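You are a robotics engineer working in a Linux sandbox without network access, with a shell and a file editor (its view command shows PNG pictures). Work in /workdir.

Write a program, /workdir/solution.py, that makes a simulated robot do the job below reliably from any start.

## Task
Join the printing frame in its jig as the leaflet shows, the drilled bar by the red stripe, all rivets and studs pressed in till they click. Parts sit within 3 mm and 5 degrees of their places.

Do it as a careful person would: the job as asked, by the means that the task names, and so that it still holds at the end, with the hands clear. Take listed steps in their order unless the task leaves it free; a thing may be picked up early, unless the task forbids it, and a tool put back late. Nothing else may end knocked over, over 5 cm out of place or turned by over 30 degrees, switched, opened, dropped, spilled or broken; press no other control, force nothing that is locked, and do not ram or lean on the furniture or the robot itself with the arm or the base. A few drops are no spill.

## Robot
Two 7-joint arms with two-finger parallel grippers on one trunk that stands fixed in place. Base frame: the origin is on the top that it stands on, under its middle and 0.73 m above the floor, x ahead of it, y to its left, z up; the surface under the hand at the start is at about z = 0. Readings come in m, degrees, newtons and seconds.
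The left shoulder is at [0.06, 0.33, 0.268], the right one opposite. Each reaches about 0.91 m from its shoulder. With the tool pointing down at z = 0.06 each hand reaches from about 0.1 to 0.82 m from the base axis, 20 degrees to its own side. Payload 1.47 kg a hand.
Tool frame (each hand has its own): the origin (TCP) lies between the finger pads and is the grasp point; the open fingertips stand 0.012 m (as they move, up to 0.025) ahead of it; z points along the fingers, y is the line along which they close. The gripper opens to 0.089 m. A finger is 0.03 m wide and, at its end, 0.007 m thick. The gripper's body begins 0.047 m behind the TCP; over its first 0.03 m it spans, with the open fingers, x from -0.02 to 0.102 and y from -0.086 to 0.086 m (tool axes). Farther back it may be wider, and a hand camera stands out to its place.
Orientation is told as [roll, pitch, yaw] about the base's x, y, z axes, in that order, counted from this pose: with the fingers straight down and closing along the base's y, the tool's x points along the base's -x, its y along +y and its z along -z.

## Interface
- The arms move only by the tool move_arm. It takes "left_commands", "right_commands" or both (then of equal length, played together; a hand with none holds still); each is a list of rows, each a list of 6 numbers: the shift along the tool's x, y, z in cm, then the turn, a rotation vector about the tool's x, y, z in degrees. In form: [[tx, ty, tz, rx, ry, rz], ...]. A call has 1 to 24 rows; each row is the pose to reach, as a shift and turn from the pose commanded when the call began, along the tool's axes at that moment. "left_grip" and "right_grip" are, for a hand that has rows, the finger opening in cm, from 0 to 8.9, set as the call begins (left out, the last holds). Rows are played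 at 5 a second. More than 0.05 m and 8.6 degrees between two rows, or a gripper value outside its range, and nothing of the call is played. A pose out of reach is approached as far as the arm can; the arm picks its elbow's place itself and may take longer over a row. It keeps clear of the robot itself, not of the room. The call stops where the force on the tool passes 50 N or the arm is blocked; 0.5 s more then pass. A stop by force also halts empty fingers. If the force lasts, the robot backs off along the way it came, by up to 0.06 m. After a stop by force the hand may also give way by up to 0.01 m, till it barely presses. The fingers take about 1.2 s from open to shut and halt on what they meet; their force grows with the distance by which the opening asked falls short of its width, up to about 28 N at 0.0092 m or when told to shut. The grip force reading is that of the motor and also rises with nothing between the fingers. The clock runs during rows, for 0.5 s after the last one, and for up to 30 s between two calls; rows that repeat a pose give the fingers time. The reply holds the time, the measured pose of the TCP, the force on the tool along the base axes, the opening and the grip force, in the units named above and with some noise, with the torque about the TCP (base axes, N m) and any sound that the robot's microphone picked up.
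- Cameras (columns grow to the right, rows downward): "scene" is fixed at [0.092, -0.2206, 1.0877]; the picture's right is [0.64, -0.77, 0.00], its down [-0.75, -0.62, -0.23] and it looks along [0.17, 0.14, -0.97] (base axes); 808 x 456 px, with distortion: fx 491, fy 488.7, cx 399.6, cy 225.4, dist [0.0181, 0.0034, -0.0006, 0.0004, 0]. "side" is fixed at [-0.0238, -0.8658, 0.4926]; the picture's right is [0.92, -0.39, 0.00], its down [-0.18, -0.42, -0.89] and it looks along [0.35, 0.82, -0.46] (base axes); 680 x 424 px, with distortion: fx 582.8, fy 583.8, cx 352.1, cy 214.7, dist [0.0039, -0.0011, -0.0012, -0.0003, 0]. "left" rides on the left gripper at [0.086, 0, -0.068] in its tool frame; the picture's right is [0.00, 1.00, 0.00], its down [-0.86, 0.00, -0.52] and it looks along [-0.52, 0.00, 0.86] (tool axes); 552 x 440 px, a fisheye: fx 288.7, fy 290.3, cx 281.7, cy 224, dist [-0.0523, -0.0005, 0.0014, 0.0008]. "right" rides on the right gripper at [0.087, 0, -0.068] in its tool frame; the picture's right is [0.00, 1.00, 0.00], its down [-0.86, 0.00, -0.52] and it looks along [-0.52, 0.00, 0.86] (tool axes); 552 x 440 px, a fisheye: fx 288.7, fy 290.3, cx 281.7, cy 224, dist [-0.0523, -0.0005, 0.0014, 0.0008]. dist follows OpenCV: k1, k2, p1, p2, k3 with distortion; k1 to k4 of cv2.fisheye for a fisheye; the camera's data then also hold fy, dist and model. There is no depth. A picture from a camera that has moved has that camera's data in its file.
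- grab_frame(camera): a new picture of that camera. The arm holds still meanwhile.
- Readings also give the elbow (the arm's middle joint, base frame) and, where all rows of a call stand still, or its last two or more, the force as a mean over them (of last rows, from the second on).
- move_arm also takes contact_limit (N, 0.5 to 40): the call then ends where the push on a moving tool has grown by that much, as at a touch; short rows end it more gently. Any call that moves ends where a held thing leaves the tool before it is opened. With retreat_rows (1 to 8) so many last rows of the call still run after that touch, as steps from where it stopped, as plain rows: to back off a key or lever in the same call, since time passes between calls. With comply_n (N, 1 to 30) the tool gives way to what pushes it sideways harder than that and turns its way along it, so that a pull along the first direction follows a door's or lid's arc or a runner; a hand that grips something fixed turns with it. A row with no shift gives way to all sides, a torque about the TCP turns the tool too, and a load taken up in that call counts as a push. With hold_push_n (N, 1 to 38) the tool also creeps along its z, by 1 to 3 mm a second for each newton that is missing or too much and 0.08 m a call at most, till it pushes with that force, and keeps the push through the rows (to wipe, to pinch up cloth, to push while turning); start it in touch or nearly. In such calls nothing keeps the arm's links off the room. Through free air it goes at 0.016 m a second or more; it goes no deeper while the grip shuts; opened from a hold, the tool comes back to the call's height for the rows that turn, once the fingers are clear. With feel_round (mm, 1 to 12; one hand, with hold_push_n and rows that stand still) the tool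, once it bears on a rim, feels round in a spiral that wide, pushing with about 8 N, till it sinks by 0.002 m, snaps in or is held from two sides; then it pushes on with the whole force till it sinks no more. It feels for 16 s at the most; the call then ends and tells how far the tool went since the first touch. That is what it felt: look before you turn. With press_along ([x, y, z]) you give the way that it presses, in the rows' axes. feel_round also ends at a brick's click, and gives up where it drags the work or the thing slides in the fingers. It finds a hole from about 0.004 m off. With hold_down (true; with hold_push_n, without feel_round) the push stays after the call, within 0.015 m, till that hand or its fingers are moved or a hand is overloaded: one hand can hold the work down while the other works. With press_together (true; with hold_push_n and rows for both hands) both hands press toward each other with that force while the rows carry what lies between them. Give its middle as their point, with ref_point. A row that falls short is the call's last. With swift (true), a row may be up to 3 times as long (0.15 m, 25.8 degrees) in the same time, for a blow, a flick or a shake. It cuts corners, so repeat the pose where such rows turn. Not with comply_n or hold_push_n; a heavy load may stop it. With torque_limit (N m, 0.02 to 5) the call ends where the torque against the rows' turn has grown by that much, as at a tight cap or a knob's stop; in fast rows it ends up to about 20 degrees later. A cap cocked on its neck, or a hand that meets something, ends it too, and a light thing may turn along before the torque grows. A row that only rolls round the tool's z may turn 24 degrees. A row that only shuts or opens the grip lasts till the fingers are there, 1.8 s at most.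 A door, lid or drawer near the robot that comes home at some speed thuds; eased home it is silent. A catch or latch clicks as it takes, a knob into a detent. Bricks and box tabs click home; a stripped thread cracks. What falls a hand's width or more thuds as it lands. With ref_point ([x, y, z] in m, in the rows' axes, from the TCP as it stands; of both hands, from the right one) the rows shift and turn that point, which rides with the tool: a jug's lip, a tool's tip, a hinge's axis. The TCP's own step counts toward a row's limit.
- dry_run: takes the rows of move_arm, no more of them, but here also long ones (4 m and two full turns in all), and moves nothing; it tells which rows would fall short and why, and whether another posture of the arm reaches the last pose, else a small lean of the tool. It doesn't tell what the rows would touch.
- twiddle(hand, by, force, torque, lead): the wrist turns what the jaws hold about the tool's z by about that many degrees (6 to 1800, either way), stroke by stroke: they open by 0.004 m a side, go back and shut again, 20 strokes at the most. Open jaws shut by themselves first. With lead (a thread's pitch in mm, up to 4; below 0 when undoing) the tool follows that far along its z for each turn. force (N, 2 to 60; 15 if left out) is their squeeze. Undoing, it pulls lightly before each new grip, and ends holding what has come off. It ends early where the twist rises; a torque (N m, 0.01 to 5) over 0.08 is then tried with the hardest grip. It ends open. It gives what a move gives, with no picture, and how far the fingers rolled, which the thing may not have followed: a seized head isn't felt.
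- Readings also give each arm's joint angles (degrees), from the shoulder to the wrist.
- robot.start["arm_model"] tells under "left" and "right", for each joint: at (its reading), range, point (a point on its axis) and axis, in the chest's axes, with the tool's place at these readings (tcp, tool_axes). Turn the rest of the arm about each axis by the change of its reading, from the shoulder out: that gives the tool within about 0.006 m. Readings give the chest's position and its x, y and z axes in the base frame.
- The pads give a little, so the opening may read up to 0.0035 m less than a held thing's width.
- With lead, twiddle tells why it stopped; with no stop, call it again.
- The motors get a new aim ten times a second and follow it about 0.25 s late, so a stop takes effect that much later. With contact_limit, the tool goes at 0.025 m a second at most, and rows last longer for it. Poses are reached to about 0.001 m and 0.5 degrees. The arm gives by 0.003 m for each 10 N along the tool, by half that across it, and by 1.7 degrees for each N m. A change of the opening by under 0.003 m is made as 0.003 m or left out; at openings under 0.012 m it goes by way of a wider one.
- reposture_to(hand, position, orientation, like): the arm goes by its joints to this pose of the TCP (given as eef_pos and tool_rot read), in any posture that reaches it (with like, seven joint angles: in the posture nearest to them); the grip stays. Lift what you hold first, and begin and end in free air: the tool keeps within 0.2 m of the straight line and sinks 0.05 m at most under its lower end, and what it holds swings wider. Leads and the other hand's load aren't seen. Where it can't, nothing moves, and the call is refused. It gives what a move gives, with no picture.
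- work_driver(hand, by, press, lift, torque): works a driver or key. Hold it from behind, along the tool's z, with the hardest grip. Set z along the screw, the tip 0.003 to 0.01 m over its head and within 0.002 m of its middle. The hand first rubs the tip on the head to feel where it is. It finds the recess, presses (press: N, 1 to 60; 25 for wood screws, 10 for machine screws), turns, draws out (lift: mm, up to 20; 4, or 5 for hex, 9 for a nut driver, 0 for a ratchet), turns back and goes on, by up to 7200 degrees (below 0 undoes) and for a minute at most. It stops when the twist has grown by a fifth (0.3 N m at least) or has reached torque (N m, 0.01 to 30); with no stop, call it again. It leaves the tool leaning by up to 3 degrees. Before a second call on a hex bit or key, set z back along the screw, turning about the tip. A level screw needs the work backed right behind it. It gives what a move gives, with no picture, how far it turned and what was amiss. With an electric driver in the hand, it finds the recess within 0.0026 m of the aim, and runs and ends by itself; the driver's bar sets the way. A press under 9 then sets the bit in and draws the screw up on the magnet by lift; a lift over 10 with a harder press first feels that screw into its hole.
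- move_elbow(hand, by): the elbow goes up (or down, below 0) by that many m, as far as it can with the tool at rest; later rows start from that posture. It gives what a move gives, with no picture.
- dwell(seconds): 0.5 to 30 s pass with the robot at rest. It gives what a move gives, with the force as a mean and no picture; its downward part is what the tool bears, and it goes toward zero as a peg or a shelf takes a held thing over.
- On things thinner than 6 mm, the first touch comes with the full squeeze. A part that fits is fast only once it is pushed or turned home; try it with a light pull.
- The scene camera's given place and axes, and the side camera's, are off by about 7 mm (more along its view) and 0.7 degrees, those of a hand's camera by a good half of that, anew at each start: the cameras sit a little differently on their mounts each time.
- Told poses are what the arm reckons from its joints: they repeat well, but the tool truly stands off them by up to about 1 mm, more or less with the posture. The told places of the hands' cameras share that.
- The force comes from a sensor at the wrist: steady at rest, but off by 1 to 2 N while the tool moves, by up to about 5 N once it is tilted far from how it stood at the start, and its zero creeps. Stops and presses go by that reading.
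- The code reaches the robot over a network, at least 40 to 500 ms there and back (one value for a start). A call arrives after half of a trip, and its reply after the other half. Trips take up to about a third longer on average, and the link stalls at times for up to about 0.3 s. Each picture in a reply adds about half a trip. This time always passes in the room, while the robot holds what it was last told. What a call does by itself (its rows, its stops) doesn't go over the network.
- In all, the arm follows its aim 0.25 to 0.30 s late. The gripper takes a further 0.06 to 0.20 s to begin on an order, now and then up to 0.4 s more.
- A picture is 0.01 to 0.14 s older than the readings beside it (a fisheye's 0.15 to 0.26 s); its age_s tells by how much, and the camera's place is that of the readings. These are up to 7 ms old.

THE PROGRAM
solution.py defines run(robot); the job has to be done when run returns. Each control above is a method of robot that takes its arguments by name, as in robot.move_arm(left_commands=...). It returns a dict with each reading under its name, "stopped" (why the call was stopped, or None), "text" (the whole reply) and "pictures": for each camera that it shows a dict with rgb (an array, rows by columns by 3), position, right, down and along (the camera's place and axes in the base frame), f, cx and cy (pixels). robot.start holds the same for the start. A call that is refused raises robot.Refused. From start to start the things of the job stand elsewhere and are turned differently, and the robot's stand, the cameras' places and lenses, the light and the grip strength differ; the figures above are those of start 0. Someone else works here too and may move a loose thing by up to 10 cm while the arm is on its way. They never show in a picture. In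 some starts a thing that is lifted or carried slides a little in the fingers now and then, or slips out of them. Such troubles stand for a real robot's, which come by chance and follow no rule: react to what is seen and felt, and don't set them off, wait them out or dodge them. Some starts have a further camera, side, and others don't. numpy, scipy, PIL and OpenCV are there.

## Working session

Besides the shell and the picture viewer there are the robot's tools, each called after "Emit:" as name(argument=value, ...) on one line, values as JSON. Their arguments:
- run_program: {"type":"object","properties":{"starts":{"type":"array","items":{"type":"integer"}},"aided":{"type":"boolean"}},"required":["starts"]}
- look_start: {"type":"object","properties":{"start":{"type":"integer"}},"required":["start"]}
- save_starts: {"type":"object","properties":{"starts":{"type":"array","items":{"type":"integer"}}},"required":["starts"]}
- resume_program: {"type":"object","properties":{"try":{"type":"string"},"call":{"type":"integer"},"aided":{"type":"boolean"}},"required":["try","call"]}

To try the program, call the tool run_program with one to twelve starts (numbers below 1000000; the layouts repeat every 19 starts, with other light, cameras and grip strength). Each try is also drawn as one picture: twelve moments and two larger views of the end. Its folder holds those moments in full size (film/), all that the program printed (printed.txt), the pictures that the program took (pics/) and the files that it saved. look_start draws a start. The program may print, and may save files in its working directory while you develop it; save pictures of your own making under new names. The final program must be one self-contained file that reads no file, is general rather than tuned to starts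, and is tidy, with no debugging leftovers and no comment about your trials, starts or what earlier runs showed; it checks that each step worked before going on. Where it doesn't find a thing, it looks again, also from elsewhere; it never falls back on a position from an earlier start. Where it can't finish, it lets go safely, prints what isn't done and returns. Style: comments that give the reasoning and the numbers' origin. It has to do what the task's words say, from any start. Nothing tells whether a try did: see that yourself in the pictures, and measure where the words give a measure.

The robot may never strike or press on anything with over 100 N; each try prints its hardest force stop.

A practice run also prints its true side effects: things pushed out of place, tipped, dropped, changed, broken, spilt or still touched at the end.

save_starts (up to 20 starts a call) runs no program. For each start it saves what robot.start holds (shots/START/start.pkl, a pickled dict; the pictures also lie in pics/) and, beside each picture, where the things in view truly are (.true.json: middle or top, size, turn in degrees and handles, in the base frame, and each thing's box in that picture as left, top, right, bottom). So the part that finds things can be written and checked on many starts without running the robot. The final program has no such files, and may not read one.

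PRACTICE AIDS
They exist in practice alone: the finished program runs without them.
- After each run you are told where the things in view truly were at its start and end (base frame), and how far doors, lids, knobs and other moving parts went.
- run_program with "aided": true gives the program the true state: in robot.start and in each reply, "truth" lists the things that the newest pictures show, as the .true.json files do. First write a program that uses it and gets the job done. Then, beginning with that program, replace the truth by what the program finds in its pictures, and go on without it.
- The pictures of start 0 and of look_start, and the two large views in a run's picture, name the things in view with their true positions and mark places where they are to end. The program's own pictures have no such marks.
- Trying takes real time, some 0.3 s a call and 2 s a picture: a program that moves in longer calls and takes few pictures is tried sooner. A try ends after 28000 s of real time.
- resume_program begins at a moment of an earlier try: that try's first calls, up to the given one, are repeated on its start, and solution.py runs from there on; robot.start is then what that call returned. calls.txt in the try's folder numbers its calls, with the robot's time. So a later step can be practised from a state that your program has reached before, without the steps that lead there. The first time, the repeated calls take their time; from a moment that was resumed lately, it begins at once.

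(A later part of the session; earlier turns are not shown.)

```bash
cd /workdir && cat src/e_room.py
```

```text
# ---------------------------------------------------------------------------
# The room, and moving in it
# ---------------------------------------------------------------------------

class Trouble(Exception):
    """A step that didn't work out, and the places where a part may have got lost over it."""

    def __init__(self, what, *places):
        super().__init__(what)
        self.places = list(places)


class Refusal(Trouble):
    """A call that the robot wouldn't carry out."""


@contextlib.contextmanager
def losing(place):
    """Trouble in here means that a part is lost somewhere near this place."""
    try:
        yield
    except Trouble as trouble:
        trouble.places.append(place)
        raise


# The table stands in a corner. With the robot's stand at its nearest, the walls are 0.55 m to
# the left and 0.75 m ahead. A camera's pole leans back from between the arms, whose own
# columns are 0.1 m thick on feet of 0.13 m.
SHOULDER = (0.06, 0.33)
FIXTURES = Thing("fixtures", [
    box((-900, 900), (540, 900), (-100, 1200), "room"),
    box((740, 900), (-900, 900), (-100, 1200), "room"),
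    box((-120, 90), (-50, 50), (0, 120), "room"),
    box((-700, 50), (-40, 40), (0, 1200), "room"),
    *(turned([(0, 68), (215, 50)], "room", (60, y)) for y in (-330, 330))], np.eye(4))

# Long moves stay above whatever lies on the table, seen or not.
CLUTTER = Thing("clutter", [box((130, 740), (-700, 540), (0, 45), "room")], np.eye(4))

WRIST_BALLS = LINK_BALLS[:, 0] >= 4
OUTER_BALLS = LINK_BALLS[:, 0] >= 2
UPPER_BALLS = LINK_BALLS[:, 0] <= 2
LINK_MARGIN = 8 * MM


def skin(solids, spacing):
    """Points along the edges of solids."""
    points = []
    for solid in solids:
        if not solid.marking:
            points.append(solid.corners)
            for a, b in solid.corners[solid.edges[:, :2]]:
                count = int(np.linalg.norm(b - a) / spacing)
                points.append(a + np.linspace(0, 1, count + 2)[1:-1, None] * (b - a))
    return np.vstack(points)


class Hand:
    """The room that a gripper takes up at some opening, with what it holds, in the tool's frame."""

    def __init__(self, opening, load=None):
        shape = gripper_shape(opening)
        self.thing = Thing("gripper", shape, np.eye(4))
        fingers, body = skin(shape[1:3] + shape[4:6], 6 * MM), skin(shape[:1] + shape[3::3] + shape[7:], 25 * MM)
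        held = np.zeros((0, 3)) if load is None else apply(load.T, skin(load.solids, 20 * MM))
        self.fingers, self.points = fingers, np.vstack([fingers, body, held])
        # The body is known less well than the fingers, and is given 4 mm more.
        self.pads = np.r_[np.zeros(len(fingers)), np.full(len(body), 4 * MM), np.zeros(len(held))]


def hand_shape(opening, empty_hand=functools.cache(Hand)):
    return empty_hand(round(float(opening), 4))


def room_around(points, pads, things, far=0.06):
    """Free room round each stack of points (..., n, 3), as far as `far`."""
    flat, pad = points.reshape(-1, 3), np.broadcast_to(pads, points.shape[:-1]).ravel()
    gap = np.full(len(flat), far)
    for thing in things:
        corners = thing.corners()
        beyond = np.maximum(corners.min(0) - flat, flat - corners.max(0)).max(1)
        near = beyond - pad < far
        if near.any():
            gap[near] = np.minimum(gap[near], np.maximum(thing.gap(flat[near]), beyond[near]) - pad[near])
    return gap.reshape(points.shape[:-1]).min(-1)


def room_between(points, pads, balls, radii, far=0.06):
    """Free room between each stack of points (m, n, 3) and each stack of balls (m or 1, k, 3)."""
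    squared = ((points ** 2).sum(2)[:, :, None] + (balls ** 2).sum(2)[:, None]
               - 2 * points @ np.swapaxes(balls, 1, 2))
    return np.minimum((np.sqrt(np.maximum(squared, 0)) - radii - np.reshape(pads, (-1, 1))).min((1, 2)), far)


def hand_room(T, hand, things):
    """Free room round a hand at the tool pose T: to the table and the things."""
    points = apply(T, hand.points)
    room = min((points[:, 2] - hand.pads).min(), room_around(points, hand.pads, [FIXTURES, *things]))
    # Small things could stand between those points, so they are also tried against the solids.
    for thing in things:
        if thing.kind in PINS and np.linalg.norm(thing.position - T[:3, 3]) < 0.25:
            room = min(room, hand.thing.at(T).gap(thing.corners()).min())
    return room


def cheapest(options):
    """The best of some options (cost, label, planner), as (label, plan), or None.

    A planner gives None or (further cost, plan). It is slow, so it is asked only while its option
    could still win.
    """
    best, least = None, np.inf
    for cost, label, planner in sorted(options, key=lambda option: option[0]):
        if cost + 0.3 > least:
            break
        plan = planner()
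        if plan and cost + plan[0] < least:
            best, least = (label, plan[1]), cost + plan[0]
    return best


class Arm:
    """One arm: its readings, its camera, and moves that are checked against the known things."""

    def __init__(self, robot, name, scene):
        self.robot, self.name, self.scene = robot, name, scene
        self.linkage = Linkage(robot.start, name)
        self.side = 1 if name == "left" else -1
        self.other = None
        self.load = None  # the held thing, at its pose in the tool's frame
        self.tries = 0  # at putting it in
        self.refused = []  # postures that the robot wouldn't go to
        self.read(robot.start)
        self.aim = self.T  # the commanded pose, from which rows are counted
        self.camera = Camera(robot.start["pictures"][name], self.T)

    def read(self, reply):
        name = self.name
        axes = Rotation.from_euler("xyz", reply[name + "_tool_rot"], degrees=True).as_matrix() @ DOWN
        self.T = pose(reply[name + "_eef_pos"], axes)
        self.q = np.array(reply[name + "_joint angles"], float)
        self.opening = max(0.0, reply[name + "_width"])
        self.squeeze = reply[name + "_finger_force"]
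        self.force = np.array(reply[name + "_ft_force"], float)
        self.reply = reply

    def call(self, control, **arguments):
        try:
            reply = getattr(self.robot, control)(**arguments)
        except self.robot.Refused as reason:
            raise Refusal("a move of the %s arm is refused: %s" % (self.name, reason))
        self.read(reply)
        self.other.read(reply)
        if self.load and self.opening < 4 * MM:
            load, self.load, self.aim = self.load, None, self.T
            raise Trouble("the %s has slipped out of the fingers" % load.kind, apply(self.T, load.position))
        return reply

    def look(self):
        self.call("dwell", seconds=0.5)  # a picture is up to 0.26 s old, and the arm swings out first
        picture = self.robot.grab_frame(camera=self.name)["pictures"][self.name]
        view = View(self.camera, picture, self.T, self.opening)
        view.held = [self.load.at(view.tool @ self.load.T)] if self.load else []
        return view

    def hand(self):
        return Hand(self.opening, self.load)

    # -- planning

    def link_room(self, postures, hand, things):
        """Free room round the links, and between the hand and both arms, for each posture."""
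        balls, radii = self.linkage.balls(postures), LINK_BALLS[:, 4]
        tools = self.linkage.tools(postures)
        points = hand.points[::4] @ np.swapaxes(tools[:, :3, :3], 1, 2) + tools[:, None, :3, 3]
        pads, padded = hand.pads[::4], radii + LINK_MARGIN
        other_balls = self.other.linkage.balls(self.other.q)
        other_hand = apply(self.other.T, hand_shape(self.other.opening).points[::4])[None]
        return np.min([
            (balls[..., 2] - padded).min(1),
            room_around(balls[:, OUTER_BALLS][:, 2:], padded[OUTER_BALLS][2:], [FIXTURES, *things]),
            room_between(balls[:, WRIST_BALLS], radii[WRIST_BALLS], balls[:, UPPER_BALLS], radii[UPPER_BALLS]),
            room_between(points, pads, balls[:, ~WRIST_BALLS], radii[~WRIST_BALLS]),
            room_between(balls, padded, other_balls, padded),
            room_between(points, pads, other_balls, padded),
            room_between(other_hand, 0, balls, padded)], axis=0)

    def path_room(self, postures, hand, things):
        """Free room round the whole arm at each posture of a path."""
        tools = self.linkage.tools(postures)
        points = hand.points[::2] @ np.swapaxes(tools[:, :3, :3], 1, 2) + tools[:, None, :3, 3]
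        other_hand = hand_shape(self.other.opening).thing.at(self.other.T)
        return np.min([(points[..., 2] - hand.pads[::2]).min(1),
                       room_around(points, hand.pads[::2], [FIXTURES, other_hand, *things]),
                       self.link_room(postures, hand, things)], axis=0)

    def strain(self, postures):
        """How awkward postures are. Plain ones, far from the limits, are the most predictable."""
        q = np.atleast_2d(postures)
        twisted = (q[:, 0] / 120) ** 2 + (q[:, 2] / 70) ** 2 + (q[:, 4] / 120) ** 2
        return twisted + 1.5 * (q[:, 5] < 0) + (np.maximum(25 - self.linkage.slack(q), 0) / 15) ** 2

    def choose(self, poses, hand, things, start=None):
        """Cost and postures for tool poses that are to follow one another by straight moves, or None.

        The last pose is the tight one: the posture is chosen there, and followed backward.
        """
        candidates = self.linkage.postures(poses[-1])
        candidates = candidates[self.linkage.slack(candidates) > 3]
        for q in self.refused:
            candidates = candidates[np.abs(candidates - q)[:, :6].max(1) > 20]
        if not len(candidates):
            return None
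        # A roll of the wrist is a harmless move and counts little.
        way = np.abs(candidates - (self.q if start is None else start)) * [1, 1, 1, 1, 1, 1, 0.25]
        cost = self.strain(candidates) + way.max(1) / 120
        order = np.argsort(cost)[:120:2]
        candidates, cost = candidates[order], cost[order]
        room = self.link_room(candidates, hand, things)
        cost = cost + 2 * (np.maximum(0.03 - room, 0) / 0.03) ** 2
        for k in [k for k in np.argsort(cost) if room[k] > 0][:8:2]:
            chain = [candidates[k]]
            for T in poses[-2::-1]:
                q = self.linkage.follow(chain[0], T)
                if q is None or self.linkage.slack(q) < 3 or self.link_room(q, hand, things)[0] < 0:
                    break
                chain.insert(0, q)
            else:
                return cost[k], chain
        return None

    def plan_reach(self, T, opening, things, lift, start=None):
        """Cost and postures for coming down by `lift` to a tool pose at this opening, or None."""
        hand = hand_shape(opening)
        if hand_room(T, hand, things) < 0.8 * MM:
            return None
        # Little room under the fingertips is normal; little room beside them is a risk.
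        room = min(hand_room(shifted(T, height * Z), hand, things) for height in (5 * MM, 15 * MM, 30 * MM))
        choice = room > 0.8 * MM and self.choose([shifted(T, lift * Z), T], hand, things, start)
        return (choice[0] + 3 * max(1 - room / (5 * MM), 0) ** 2, choice[1]) if choice else None

    def route(self, goal, things):
        """Postures to pass on the way to the goal, so that moves by the joints touch nothing."""
        hand = self.hand()
        ends = self.path_room(np.array([self.q, goal]), hand, things)

        def open_way(a, b):
            share = np.linspace(0, 1, int(np.abs(b - a).max() / 4) + 3)
            path = a + share[:, None] * (b - a)
            # 20 mm of room are asked for, less only near an end that has less itself.
            need = np.min([np.full(len(path), 0.02)]
                          + [room - 2 * MM + 0.0005 * np.abs(path - end).max(1)
                             for room, end in zip(ends, (self.q, goal))], axis=0)
            return (self.path_room(path, hand, things) >= need).all()

        def raised(q, by):
            return self.linkage.follow(q, shifted(self.linkage.tools(q)[0], by * Z))

        if open_way(self.q, goal):
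            return [goal]
        for height in (0.05, 0.1, 0.17):
            way = [self.q, raised(self.q, height), raised(goal, height), goal]
            if all(q is not None and self.linkage.slack(q) > 2 for q in way[1:3]):
                if all(open_way(a, b) for a, b in zip(way, way[1:])):
                    return way[1:]
        # Failing that, two trees of postures grow from both ends till they meet.
        random = np.random.default_rng(0)
        trees = [[[self.q]], [[goal]]]
        for attempt in range(400):
            aim = self.q + random.random() * (goal - self.q) + random.normal(0, 10 + attempt / 8, 7)
            if self.linkage.slack(aim) < 5 or self.path_room(aim[None], hand, things)[0] < 0.03:
                continue
            reached = []
            for tree in trees:
                branch = min(tree, key=lambda way: np.abs(way[-1] - aim).sum())
                if open_way(branch[-1], aim):
                    tree.append(branch + [aim])
                    reached.append(tree[-1])
            if len(reached) == 2:
                return reached[0][1:] + reached[1][-2::-1]
        raise Trouble("the %s arm finds no free way" % self.name)

    # -- moving

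    def swing(self, goal, splits=5):
        """One move by the joints. The robot refuses wide arcs, so those are cut in two."""
        T = self.linkage.tools(goal)[0]
        try:
            reply = self.call("reposture_to", hand=self.name, position=T[:3, 3].tolist(), like=goal.tolist(),
                              orientation=Rotation.from_matrix(T[:3, :3] @ DOWN).as_euler("xyz", True).tolist())
        except Refusal:
            if not splits:
                self.refused.append(goal)
                raise
            self.swing((self.q + goal) / 2, splits - 1)
            return self.swing(goal, splits - 1)
        self.aim = self.T if reply["stopped"] else T
        if reply["stopped"]:
            raise Trouble("the %s arm was stopped: %s" % (self.name, reply["stopped"]))

    def travel(self, goal):
        if np.abs(goal - self.q).max() > 0.5:
            for q in self.route(goal, [CLUTTER, *self.scene.things()]):
                self.swing(q)

    def parked(self):
        return self.side * self.T[1, 3] > 0.42 and self.T[2, 3] > 0.24

    def park(self):
        """Takes the hand up and out to its own side, out of the other's way."""
        hand, things = self.hand(), self.scene.things()
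        poses = [looking_down((0.33, 0.44 * self.side, 0.26), yaw * self.side) for yaw in (60, 120, 180)]
        best = cheapest((0, T, lambda T=T: self.choose([T], hand, things)) for T in poses)
        if best:
            self.travel(best[1][0])

    def play(self, poses, opening=None, **options):
        """One call of move_arm through these tool poses. Returns why it stopped, if it did."""
        steps = inv(self.aim) @ np.array(poses)
        rows = np.hstack([100 * steps[:, :3, 3], Rotation.from_matrix(steps[:, :3, :3]).as_rotvec(degrees=True)])
        if opening is not None:
            options[self.name + "_grip"] = 100 * opening
        return self.call("move_arm", **{self.name + "_commands": rows.tolist()}, **options)["stopped"]

    def line(self, T, stride=0.025, **options):
        """A straight move of the tool in rows `stride` long. Returns why it stopped, if it did."""
        start = self.aim
        distance, turn = apart(start, T)
        count = int(np.ceil(max(np.clip(distance / stride, 1, 24), distance / 0.045, turn / 6)))
        stopped = self.play([between(start, T, k / count) for k in range(1, count + 1)], **options)
        if stopped and distance > 0:  # the commanded pose stays on the line, as far as the tool got
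            T = between(start, T, (self.T[:3, 3] - start[:3, 3]) @ (T[:3, 3] - start[:3, 3]) / distance ** 2)
        self.aim = T if apart(self.T, T)[0] < 4 * MM else self.T
        return stopped

    def push(self, force, shifts):
        """Pushes along the fingers with a force, while the tool goes through these shifts."""
        self.play([shifted(self.aim, by) for by in shifts], hold_push_n=force)
        self.aim = self.T

    def set_opening(self, opening):
        self.line(self.aim, opening=opening)

    def feel(self, T, stride=1.2 * MM, limit=3):
        """A slow straight move that ends at a light touch. Returns whether there was one."""
        return bool(self.line(T, stride, contact_limit=limit))

    def move(self, T):
        """A straight move through free air."""
        stopped = self.line(T)
        if stopped:
            raise Trouble("the %s arm was stopped: %s" % (self.name, stopped))

    def ease(self, T, limit=8):
        """A straight move close to things, which should touch none of them."""
        if self.feel(T, 5 * MM, limit):
            raise Trouble("the %s hand met something" % self.name)

    def let_go(self, opening):
        """Opens the fingers, and returns what they held."""
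        part, self.load = self.load.at(self.T @ self.load.T), None
        self.set_opening(opening)
        return part

    def back_off(self):
        """Takes the hand straight up if it is down among the things."""
        low = apply(self.T, self.hand().points)[:, 2].min()
        if low < 0.06:
            self.feel(shifted(self.aim, (0.08 - low) * Z), 4 * MM, 30)

    # -- looking

    def facing(self, target, yaw, pitch, distance):
        """The tool pose that puts a point 8 degrees above the picture's middle, clear of the fingers."""
        R = looking_down(target, yaw, pitch)[:3, :3]
        ray = R @ self.camera.mount[:3, :3] @ rot(X, 8) @ Z
        return pose(target - distance * ray - R @ self.camera.mount[:3, 3], R)

    def inspect(self, target, distance, pitches, turn=0):
        """Pictures of a point, one for each pitch of the tool, from sides as far apart as is handy."""
        views, taken, hand, things = [], [], self.hand(), self.scene.things()
        large = [thing for thing in things if thing.gap(target) > 2 * MM]
        for pitch in pitches:
            options = []
            for yaw, farther in itertools.product(np.arange(turn, turn + 360, 30), (1, 1.3)):
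                T = self.facing(target, yaw, pitch, distance * farther)
                if hand_room(T, hand, [CLUTTER, *things]) < 0.015:
                    continue
                sight = target + np.linspace(0, 0.7, 40)[:, None] * ((T @ self.camera.mount)[:3, 3] - target)
                alike = sum(np.exp(-(((yaw - other + 180) % 360 - 180) / 55) ** 2) for other in taken)
                options.append((4 * alike + 3 * (farther - 1) + 3 * (room_around(sight, 0, large) < 0), yaw, T))
            best = cheapest((cost, (yaw, T), lambda T=T: self.choose([T], hand, things)) for cost, yaw, T in options)
            if best:
                (yaw, _), chain = best
                self.travel(chain[0])
                taken.append(yaw)
                views.append(self.look())
        if not views:
            raise Trouble("the %s arm can't look at %s" % (self.name, np.round(target, 2)))
        return views
```

```bash
cd /workdir && cat src/dd_find.py src/ff_grips.py
```

```text
# ---------------------------------------------------------------------------
# Finding things
# ---------------------------------------------------------------------------

TABLE = ((0.0, 0.72), (-0.62, 0.56))  # its extent in x and y
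CELL = 3 * MM


def plan_map(views, material, points):
    """How much the views agree that the material is at these points, and how many see each."""
    total, count = 0, 0
    for view in views:
        pixels = view.project(points)
        seen = view.sample(view.clear(), pixels)
        total, count = total + seen * view.sample(view.map(material), pixels), count + seen
    return total / np.maximum(count, 1), count


def grid(area, z, cell=CELL):
    x, y = np.meshgrid(*(np.arange(low, high, cell) for low, high in area))
    return np.dstack([x, y, np.full(x.shape, z)])


def search(views, patches, yaws, count=1):
    """The likeliest places of a pattern on the table, as (score, pose), best first.

    A patch is a level rectangle in mm: (material, z, x range, y range, weight).
    """
    layers = {(material, z): plan_map(views, material, grid(TABLE, z * MM))[0] for material, z, *_ in patches}
    size = int(max(np.hypot(np.abs(xs).max(), np.abs(ys).max()) for _, _, xs, ys, _ in patches) * MM / CELL) + 2
    cells = grid([(-size, size + 1)] * 2, 0, 1) * CELL / MM
    scores = []
    for yaw in yaws:
        x, y, _ = np.moveaxis(cells @ rot(Z, yaw), -1, 0)
        kernels = dict.fromkeys(layers, 0)
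        for material, z, xs, ys, weight in patches:
            inside = step(np.minimum(np.minimum(x - min(xs), max(xs) - x), np.minimum(y - min(ys), max(ys) - y)), -1.5, 1.5)
            kernels[material, z] = kernels[material, z] + weight * inside / inside.sum()
        scores.append(sum(cv2.filter2D(layers[key], -1, kernel, borderType=cv2.BORDER_CONSTANT)
                          for key, kernel in kernels.items()))
    best, turn = np.max(scores, axis=0), np.argmax(scores, axis=0)
    peaks = np.argwhere(best == cv2.dilate(best, np.ones((7, 7))))
    places = grid(TABLE, 0)
    return [(best[i, j], upright(*places[i, j], yaws[turn[i, j]]))
            for i, j in peaks[np.argsort(-best[tuple(peaks.T)])[:count]]]


def find_jig(views):
    """The jig, by its yellow stops round a blue plate and by the stripe, or None."""
    patches = [("red", PLATE, (-65, 65), (110, 122), 0.35), ("plate", PLATE, (-90, 90), (-65, 65), 0.25)]
    for i, j in itertools.product((-1, 1), repeat=2):
        patches.append(("yellow", 26, (94 * i, 128 * i), (106 * j, 116 * j), 0.08))
        patches.append(("yellow", 26, (131 * i, 141 * i), (69 * j, 103 * j), 0.08))
    score, T = search(views, patches, np.arange(0, 360, 4))[0]
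    return fit(Thing("jig", JIG, T), views, FLAT, (14, 10, 6, 4, 3)) if score > 0.45 else None


def find_board(views):
    """The rivets' board, a light block on a dark base, or None."""
    patches = [("wood", 33, (-46, 46), (-86, 86), 0.6), ("timber", 9, (-66, 66), (-106, 106), 0.4)]
    for side in (-1, 1):
        patches.append(("timber", 9, (76 * side, 96 * side), (-100, 100), -0.25))
        patches.append(("timber", 9, (-60, 60), (116 * side, 136 * side), -0.25))
    score, T = search(views, patches, np.arange(0, 180, 4))[0]
    board = fit(Thing("board", RIVET_BOARD, T), views, FLAT, (12, 8, 5, 3))
    return board if score > 0.4 and support(board, views) > 0.3 else None


def find_leaflet(views):
    """The leaflet, which faces the robot from the back of the table, or None.

    Its paper is lighter or darker than the table, as the light falls. So the search goes by the
    step in brightness across its four edges, which has one sign along an edge.
    """
    foot, top = LEAFLET[0].corners[:2]
    across, up = np.array([-2 * foot[0], 0, 0]), top - foot
    share = np.linspace(0.05, 0.95, 10)[:, None]
    edges = np.array([foot + share * across, top + share * across, foot + share * up, foot + across + share * up])
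    inward = 4 * MM * unit(np.array([up, -up, across, -across]))[:, None]
    images = [np.log(view.colour.mean(2) + 0.1) for view in views]

    def ranked(xs, ys, yaws):
        places, rows = np.array(list(itertools.product(xs, ys, [0]))), []
        for yaw in yaws:
            points = places[:, None, None, None] + np.array([edges + inward, edges - inward]) @ rot(Z, yaw).T
            score = 0
            for view, image in zip(views, images):
                pixels = view.project(points)
                light, seen = view.sample(image, pixels), view.sample(view.clear(), pixels).min(1)
                score += np.abs((seen * np.clip((light[:, 0] - light[:, 1]) / 0.1, -1, 1)).sum(2)).sum(1)
            rows += [(score[k], *places[k, :2], yaw) for k in np.argsort(-score)[:3]]
        return sorted(rows, reverse=True)

    rough = ranked(np.arange(0.42, 0.62, 0.005), np.arange(-0.2, 0.15, 0.007), np.arange(-110, -69, 1.5))
    fine = np.arange(-2, 3)
    score, x, y, yaw = max(ranked(x + 2 * MM * fine, y + 2 * MM * fine, yaw + 0.5 * fine)[0] for _, x, y, yaw in rough[:12])
    note('leaflet', np.round([score, x, y, yaw], 3))
    return Thing("leaflet", LEAFLET, upright(x, y, 0, yaw)) if score > 8 * len(views) else None


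def find_bars(views, known, spot, radius, count):
    """Up to `count` bars round a spot, besides the known things, however they have come to lie."""
    candidates = []
    # Their tops are this high on the table, on the timber board or the jig's plate, and on other things.
    for half, top in itertools.product((130, 105), (25, 34, 46, 58)):
        patches = [("wood", top, (4 - half, half - 4), (-11, 11), 1.0)]
        for side in (-1, 1):
            patches.append(("wood", top, (-half, half), (16 * side, 24 * side), -0.4))
            patches.append(("wood", top, ((half + 5) * side, (half + 20) * side), (-11, 11), -0.1))
        candidates += [(score, half, shifted(T, (top - 12) * MM * Z))
                       for score, T in search(views, patches, np.arange(0, 180, 3), 12)
                       if score > 0.2 and np.abs(T[:3, 3] - spot)[:2].max() < radius]
    bars, tried = [], []
    for score, _, T in sorted(candidates, key=lambda candidate: -candidate[0]):
        others, spine = [*known, *bars], np.outer(np.linspace(-75 * MM, 75 * MM, 16), X)
        taken = [np.median(thing.gap(apply(T, spine))) < 3 * MM for thing in others if thing.kind != "jig"]
        if any(taken) or any(apart(T, U)[0] < 0.025 and abs(T[:3, 0] @ U[:3, 0]) > 0.98 for U in tried):
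            continue
        if len(bars) == count or len(tried) == count + 8:
            break
        # The length that the search preferred isn't trusted: every kind of bar is tried at the
        # best place that was found for its own length, on each of its four faces.
        fits = []
        for kind, solids in BARS.items():
            near = [(other, U) for other, half, U in candidates if (half == 105) == (kind == "short bar")
                    and abs((U[:3, 3] - T[:3, 3]) @ T[:3, 1]) < 12 * MM and apart(U, T)[0] < 0.06]
            for roll in (0, 90, 180, 270) if near else ():
                U = max(near, key=lambda candidate: candidate[0])[1] @ pose(axes=rot(X, roll))
                bar = fit(Thing(kind, solids, U), views, FREE, (10, 6, 3), others)
                fits.append((bar_evidence(bar, views, others), bar))
        bar = fit(max(fits, key=lambda entry: entry[0])[1], views, FREE, (4, 3, 3), others)
        note('  bar', tw(bar.T), ' '.join('%s%.1f' % (b.kind[0], e) for e, b in fits), round(score, 2), round(support(bar, views, others), 2))
        tried.append(T)
        if room_around(apply(bar.T, spine), 0, others) > 5 * MM and support(bar, views, others) > 0.55:
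            bars.append(bar)
    return bars


def bar_evidence(bar, views, others):
    """How well the views bear a bar out. Its ends and holes tell most about its kind and side."""
    outlines = [Outline(view, bar, others).measure(3) for view in views]
    hits, local, material = (np.concatenate(part) for part in
                             zip(*[(o.hits(), o.local, o.material) for o in outlines]))
    telling = (np.abs(local[:, 0]) > half_length(bar) - 28 * MM) | (material == "hole")
    # A bar on its back looks much like an upright one 12 mm lower, but bars seldom float.
    foot = bar.corners()[:, 2].min() / MM
    return ((hits - 0.4) * np.where(telling, 3, 1)).sum() / 100 - 0.25 * max(foot - 14, -2 - foot, 0)


class Blots:
    """Small patches of a pin's colour in a view, where no known thing accounts for them."""

    def __init__(self, view, material, known):
        self.view, self.map = view, view.map(material)
        height, width = self.map.shape
        pixels = np.mgrid[:width:2, :height:2].T + 0.5
        depth, what = view.cast(pixels.reshape(-1, 2), known + view.held)

        def full_size(values):
            small = cv2.erode(values.astype(np.float32).reshape(pixels.shape[:2]), np.ones((3, 3)))
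            return cv2.resize(small, (width, height), interpolation=cv2.INTER_NEAREST)

        depth[np.isin(what, (material, "hole", "paper"))] = 0  # the leaflet has pictures of pins
        self.depth = full_size(np.minimum(depth, 9)) * view.clear()
        if material == "black":
            # Shade can be as dark as a rivet, but not much darker than everything round it.
            # On the jig's dark plate, it is the hue that tells.
            around = cv2.morphologyEx(view.colour, cv2.MORPH_CLOSE, np.ones((45, 45)))
            darker = step((view.colour / (around + 0.01)).min(2), 0.85, 0.62)
            self.map = self.map * np.where(full_size(what == "plate"), 1 - view.map("plate"), darker)

    def at(self, pixels, distance):
        """The likeness at these pixels, and whether something so far away would show there."""
        seen = self.view.sample(self.depth, pixels) > distance - 5 * MM
        return self.view.sample(self.map, pixels) * seen, seen

    def at_points(self, points):
        return self.at(self.view.project(points), np.linalg.norm(points - self.view.T[:3, 3], axis=-1))

    def match(self, heads, tips, radius):
        """-1 to 1: how well pins from these heads to these tips would fill the blots, and no more."""
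        distance = np.linalg.norm(heads - self.view.T[:3, 3], axis=-1)[:, None]
        scale = self.view.focal[0] / distance
        head = self.view.project(heads)
        shank = self.view.project(tips) - head
        length = np.linalg.norm(shank, axis=1, keepdims=True) + 1e-9
        along = shank / length * scale
        across = along[:, ::-1] * [1, -1]
        rim = radius + 3 * MM
        waist = head + along * np.maximum(0.8 * length / scale, rim)
        inside = [head + side * (radius - 2.5 * MM) * across for side in (-1, 1)] + [head - 3 * MM * along]
        inside += [head + share * shank for share in (0.45, 0.7, 0.92)]
        outside = [head + side * rim * across for side in (-1, 1)] + [waist + side * 7 * MM * across for side in (-1, 1)]
        outside += [head - rim * along, head + along * np.maximum(length / scale + 5 * MM, rim)]
        filled, seen = self.at(np.stack(inside, 1), distance)
        spilt, _ = self.at(np.stack(outside, 1), distance)
        return (filled + 0.5 * ~seen).mean(1) - seen.mean(1) * spilt.mean(1)


def pin_at(kind, head, direction):
    """A pin with the middle of its head here and its shank pointing this way."""
    axes = axes_from(-direction, np.cross(direction, [0.6, 0.8, 0.01]))
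    return Thing(kind, PINS[kind], pose(head + HEAD_MIDDLE * direction, axes))


def pin_evidence(pin, views, others):
    """The views' support for the outline of a pin's head and of its shank."""
    return [support(pin, views, others, lambda outline: outline.solid == part) for part in (0, 1)]


def pins_in_holes(views, places, known):
    """The pins that stand in holes at these places, which are on the wood's top."""
    pins = []
    for place in places:
        tries = [Thing(kind, solids, pose(place)) for kind, solids in PINS.items()]
        for pin in tries:
            least = [view.sample(view.map(pin.solids[0].material), view.project(place + 8 * MM * Z))
                     for view in views if view.sees(place + 8 * MM * Z)]
            if least and np.median(least) > 0.5:
                pin = fit(pin, views, FREE * [0.2, 0.2, 0.2, HELD, HELD, HELD], (6, 4, 3), known)
                if pin_evidence(pin, views, known)[0] > 0.45 and np.linalg.norm(pin.position - place) < 5 * MM:
                    pins.append(pin.at(shifted(pin.T, max(place[2] - pin.position[2], 0) * Z)))
    return pins


def likely_pins(views, kind, known, spot, radius):
    """Guesses at a pin that lies about round a spot, besides the known things, the likeliest first."""
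    rise = np.linspace(-0.9, 1, 160)  # directions that are spread evenly, by the golden angle
    turn = 2.39996 * np.arange(160)
    directions = np.column_stack([np.sqrt(1 - rise ** 2) * np.cos(turn), np.sqrt(1 - rise ** 2) * np.sin(turn), rise])
    model = Thing(kind, PINS[kind], np.eye(4))
    width, length = pin_size(model)
    blots = [Blots(view, model.solids[0].material, known) for view in views]

    def clearance(points):
        return np.minimum(points[:, 2], room_around(points[:, None], 0, known))

    # A head can only be where all views that see the place show its colour, and it lies on something.
    area = [(max(at - radius, low), min(at + radius, high)) for at, (low, high) in zip(spot, TABLE)]
    heads = np.array([grid(area, z, 2 * MM) for z in np.arange(4 * MM, 56 * MM, 2 * MM)]).reshape(-1, 3)
    lookers = np.zeros(len(heads))
    for blot in blots:
        colour, seen = blot.at_points(heads)
        heads, lookers = (values[(colour > 0.4) | ~seen] for values in (heads, lookers + seen))
    heads = heads[lookers >= 2]
    height = clearance(heads)
    heads, height = (values[(height > 3.5 * MM) & (height < 22 * MM)] for values in (heads, height))
    if not len(heads):
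        return
    scores = []
    for direction in directions:
        tips = heads + (length + HEAD_MIDDLE) * direction
        match = np.mean([blot.match(heads, tips, width / 2) for blot in blots], axis=0)
        scores.append(match - (clearance(tips) < -2 * MM))
    scores = np.transpose(scores) - np.maximum(height - 11 * MM, 0)[:, None] / 0.05
    for _ in range(8):
        i, k = np.unravel_index(scores.argmax(), scores.shape)
        if scores[i, k] < 0.45:
            return
        yield pin_at(kind, heads[i], directions[k])
        scores[np.ix_(np.linalg.norm(heads - heads[i], axis=1) < 8 * MM, directions @ directions[k] > 0.8)] = -1


def loose_pin(views, guesses, known):
    """The pin that the views bear out best, fitted from one of these guesses, or None."""
    best, most = None, 0.9
    for guess in guesses:
        # Shade spoils the guesses by a few mm, so the fit begins both with a narrow and a wide search.
        for reaches in ((5, 4, 3, 3), (12, 9, 6, 4, 3, 3)):
            pin = fit(guess, views, FREE * [0.3, 0.3, 0.3, 1, 1, 1], reaches, known)
            evidence = pin_evidence(pin, views, known)
            note('  pin', tw(guess.T)[:3], (-guess.T[:3, 2]).round(2), np.round(evidence, 2), tw(pin.T)[:3], (-pin.T[:3, 2]).round(2))
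            if evidence[0] > 0.35 and sum(evidence) > most and room_around(apply(pin.T, [HEAD_MIDDLE * Z]), 0, known) > 2 * MM:
                best, most = pin.at(shifted(pin.T, max(-pin.corners()[:, 2].min(), 0) * Z)), sum(evidence)
            if most > 1.35:
                return best
    return best


# ---------------------------------------------------------------------------
# Ways to take a part, and to lay it down again
# ---------------------------------------------------------------------------

# The tool's pose, the opening before and after the fingers shut, and the part in the tool's frame.
Grip = collections.namedtuple("Grip", "T opening width load")

# Places between the pads: across the finger, and back from its tip.
PAD_PLACES = np.array([(x, 0, -depth) for x in np.arange(-13.5, 13.6, 1.5) for depth in np.arange(1.5, 13, 0.75)]) * MM
LEAST_FREE = 9 * MM  # of a held pin's shank must stand clear of the fingers, to go into its hole


def bar_grips(bar):
    """Ways to take a bar from above by two faces, as (cost, grip)."""
    along = bar.T[:3, 0]
    up = unit(Z - (Z @ along) * along)
    # A bar that leans on something rolls square as the fingers shut.
    roll = max((0, 90, 180, 270), key=lambda roll: bar.T[:3, :3] @ rot(X, roll) @ Z @ up)
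    level = pose(bar.position, np.column_stack([along, np.cross(up, along), up]) @ rot(X, -roll))
    width = 24 * MM if roll % 180 else 26 * MM
    # The camera sees 95 mm along the bar on its own side, so the grip is that near to an end.
    # The fingers cover the upper 16 mm; of a bar that has to be rolled over, only 10 mm.
    usual, rise = (0, 3 * MM) if roll else (half_length(bar) - 92 * MM, -4 * MM)
    for end, offset, pitch in itertools.product((1, -1), {usual, 0, -0.035, 0.055}, (0, 12, -12, 24, -24)):
        R = axes_from(-up, np.cross(-up, end * along)) @ rot(Y, pitch)
        tip = bar.position + end * offset * along
        tip[2] = max(tip[2] + rise, (TIMBER + 3) * MM) + 15 * MM * abs(R[2, 0])
        T = pose(tip - fingertip(width) * R[:, 2], R)
        for opening, cost in ((0.044, 0), (0.035, 0.7)):
            yield cost + abs(pitch) / 12 + 1.5 * (offset != usual), Grip(T, opening, width, bar.at(inv(T) @ level))


def free_shank(shank, head, width, length):
    """How far a pin's tip stands out from the fingers, with its head's middle at a point of the tool's frame."""
    corners = np.array([(x, 0, fingertip(width) - z) for x in (-15 * MM, 15 * MM) for z in (0, 0.04)])
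    return length + HEAD_MIDDLE + head @ shank - (corners @ shank).max()


def across_head(shank, slants):
    """Tool axes that shut across a pin, as (cost, axes). A slant is the angle from fingers to shank."""
    if abs(shank[2]) > 0.9:
        closings = [(0, unit(np.cross(shank, rot(Z, yaw) @ X))) for yaw in range(0, 360, 30)]
    else:
        closings = [(abs(roll) / 12, side * rot(shank, roll) @ unit(np.cross(shank, Z)))
                    for side in (1, -1) for roll in (0, 20, -20)]
    for (cost, closing), slant in itertools.product(closings, slants):
        R = axes_from(rot(closing, slant) @ shank, closing)
        if R[2, 2] < -0.45:
            yield cost, R


def pin_holds(pin, to_insert):
    """Tool axes for a pin, as (cost, axes, width, the points that should lie between the pads)."""
    shank, (width, length) = -pin.T[:3, 2], pin_size(pin)
    head = apply(pin.T, np.outer(HEAD_MIDDLE + np.linspace(-4, 4, 9) * MM, Z))  # it touches along a line
    standing = shank[2] < -0.9
    if to_insert and angle(shank, Z) < 84 + DROOP[pin.kind]:
        return  # the slope of a pin that leans with its shank up can't be measured well enough
    if to_insert:
        # A lying stud's short shank stays free only with the fingers nearly square to it. The hand
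        # then has to lie almost level to put it in, which is the last choice for a rivet.
        for cost, R in across_head(shank, (0, 20, -20) if standing else (*range(-66, 67, 11), 76, -76, 81, -81)):
            slant = angle(R[:, 2], shank)
            yield cost + standing * slant / 25 + 3 * (slant > 70), R, width, head
        return
    # Only to lay it down elsewhere; a shank that points up is turned far by a slanting tool.
    for cost, R in across_head(shank, range(-180, 180, 15)):
        yield cost + abs(angle(R[:, 2], shank) - 80) / 30, R, width, head
    # By a wall there is no room for a finger beside the head. The fingers then shut along the wall,
    # on the pin's two ends; a pin that lies very askew turns between them till they have its head.
    ways = [*itertools.product(range(-78, 79, 6), [0]), *itertools.product((0, 8, -8), (0.5, 1))]
    for skew, share in ways if abs(shank[2]) < 0.75 else ():
        closing = unit(rot(Z, skew) @ (shank * [1, 1, share]))
        if angle(closing, shank) < 18 or abs(shank[2]) < 0.45:
            reach = pin.corners() @ closing
            ends = apply(pin.T, np.outer([HEAD_MIDDLE, -length * np.cos(np.radians(skew))], Z))
            ends += ((reach.max() + reach.min()) / 2 - ends.mean(0) @ closing) * closing
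            for side in (1, -1):
                R = axes_from(closing[2] * closing - Z, side * closing)
                yield 1 + angle(closing, shank) / 20, R, np.ptp(reach), ends


def pin_grips(pin, things, to_insert):
    """Ways to take a pin, as (cost, grip); with `to_insert` only those that leave its shank free."""
    near = [thing for thing in things if thing.gap(pin.position) < 0.06]
    for cost, R, width, points in pin_holds(pin, to_insert):
        middle, places = points.mean(0), PAD_PLACES + fingertip(width) * Z
        on_pad = places[:, None] + (points - middle) @ R
        margin = np.minimum(15 * MM - np.abs(on_pad[..., 0]), fingertip(width) - on_pad[..., 2])
        hold = step(margin, 0.5 * MM, 4 * MM).mean(1)
        costs = np.where(hold > 0.57, 5 * (1 - hold) + np.abs(places[:, 0]) / 0.05, np.inf)
        if to_insert:
            free = free_shank(-pin.T[:3, 2] @ R, places, *pin_size(pin))
            costs += np.where(free > LEAST_FREE, np.maximum(14 * MM - free, 0) / (3 * MM), np.inf)
        usable = np.flatnonzero(np.isfinite(costs))
        for play, extra in ((11 * MM, 0), (6 * MM, 1)) if len(usable) else ():
            swept = np.vstack([hand_shape(width + play).fingers, hand_shape(width).fingers])
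            fingers = middle + (swept - places[usable, None]) @ R.T
            room = np.minimum(fingers[..., 2].min(1), room_around(fingers, 0, near, 4 * MM))
            total = np.where(room > 1.1 * MM, costs[usable] + np.maximum(2 * MM - room, 0) / MM, np.inf)
            if np.isfinite(total.min()):
                T = pose(middle - R @ places[usable[total.argmin()]], R)
                yield cost + extra + total.min(), Grip(T, width + play, width, pin.at(inv(T) @ pin.T))


def bar_rests(load, jig):
    """Tool poses that put a held bar on the jig's plate or the timber board, as (cost, floor, pose).

    The hand can roll by 55 degrees there. That is 12 degrees past the bar's balance, so a bar that
    lay on its side or its back settles a quarter turn nearer to upright.
    """
    spots = [(np.hypot(x, y) / 60, jig.T @ seat(x, y, PLATE, yaw))
             for x, y, yaw in itertools.product((0, 15, -15), (0, 25, -25, 47, -47), (0, 180))]
    spots += [(0.5 + abs(y) / 100, pose((*LAID_OUT["bars"], 0)) @ seat(0, 0, TIMBER, yaw) @ seat(0, y, 0))
              for y, yaw in itertools.product((0, 30, -30, 60, -60), (0, 90, 180, 270))]
    for (cost, spot), roll in itertools.product(spots, (0, 35, -35, 125, -125)):
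        T = spot @ pose(axes=rot(X, roll)) @ inv(load.T)
        if T[2, 2] < -0.5 and (roll == 0 or abs(T[2, 1]) > 0.8):
            yield cost, spot[2, 3], T


def pin_rests(load, near, things, tried):
    """Tool poses that put a held pin on a free spot of the table, as (cost, floor, pose)."""
    # A pin rolls in a circle of 75 mm at most, and the table's edge may be as near as y = -0.6.
    spots = grid(((0.22, 0.67), (-0.51, 0.48)), 0.005, 0.03).reshape(-1, 3)
    room = room_around(spots[:, None], 0, [FIXTURES, *things], 0.09)
    costs = (0.09 - room) / 0.02 + step(spots[:, 1], -0.45, -0.51) + np.linalg.norm(spots - near, axis=1) / 0.15
    costs += 5 * (np.linalg.norm(spots[:, :2] - LAID_OUT["bars"], axis=1) < 0.24)  # the timber board
    # Within 0.27 m of its shoulder, an arm can't turn its hand every way.
    costs += 6 * step(np.linalg.norm(np.abs(spots[:, :2]) - SHOULDER, axis=1), 0.31, 0.24)
    costs += sum(np.linalg.norm(spots - place, axis=1) < 0.04 for place in tried)
    # A pin topples into the way in which it lies from any slope near to that.
    for k, yaw, rise in itertools.product(np.argsort(costs)[:20:4], range(0, 360, 60), (0, 12, 30, 45, -22, -44)):
        shank = rot(Z, yaw) @ rot(Y, DROOP[load.kind] - rise) @ X
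        R = axes_from(shank, -Z) @ axes_from(-load.T[:3, 2], Z - 0.02 * X).T
        if R[2, 2] < -0.5:
            yield costs[k] + abs(rise) / 10, 0, pose(spots[k] - R @ load.position, R)


def toppled(pin):
    """The pin as it comes to lie on the table."""
    shank = unit(-pin.T[:3, 2] * [1, 1, 0])
    pin = pin_at(pin.kind, pin.position, rot(np.cross(Z, shank), DROOP[pin.kind]) @ shank)
    return pin.at(shifted(pin.T, -pin.corners()[:, 2].min() * Z))


def pin_drags(pin, things):
    """Ways to draw a pin clear with the shut fingertips on its top, as (cost, tool pose, shift)."""
    corners, axis = pin.corners(), apply(pin.T, np.outer([HEAD_MIDDLE, -pin_size(pin)[1]], Z))
    spots = grid([(at - 0.08, at + 0.08) for at in pin.position[:2]], corners[:, 2].min() + 4 * MM).reshape(-1, 3)
    walls = spots[room_around(spots[:, None], 0, [FIXTURES, *things]) < 0]

    def gain(way):
        passing = axis[:, None] + np.outer((0.2, 0.5, 1), way)
        room = np.linalg.norm((passing[:, :, None] - walls)[..., :2], axis=3).min(2, initial=0.04)
        return room.sum() - 0.1 * np.linalg.norm((pin.position + way)[:2] - LAID_OUT["pins"])

    way = max((0.03 * rot(Z, yaw) @ X for yaw in range(0, 360, 15)), key=gain)
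    top = corners[corners[:, 2].argmax()] + fingertip(0) * Z
    # A pin that rolls falls behind, so as much of the fingertips as may be should trail it.
    for yaw, x, y in itertools.product(range(0, 360, 15), (-10, -5, 0, 5, 10), (-3.5, 0, 3.5)):
        T = looking_down(top, yaw) @ pose((x * MM, y * MM, 0))
        if hand_room(shifted(T, way), hand_shape(0), things) > 1 * MM:
            yield (T[:3, 3] - top) @ unit(way) / (8 * MM) - abs(T[:3, 0] @ unit(way)) + 2, T, way
```

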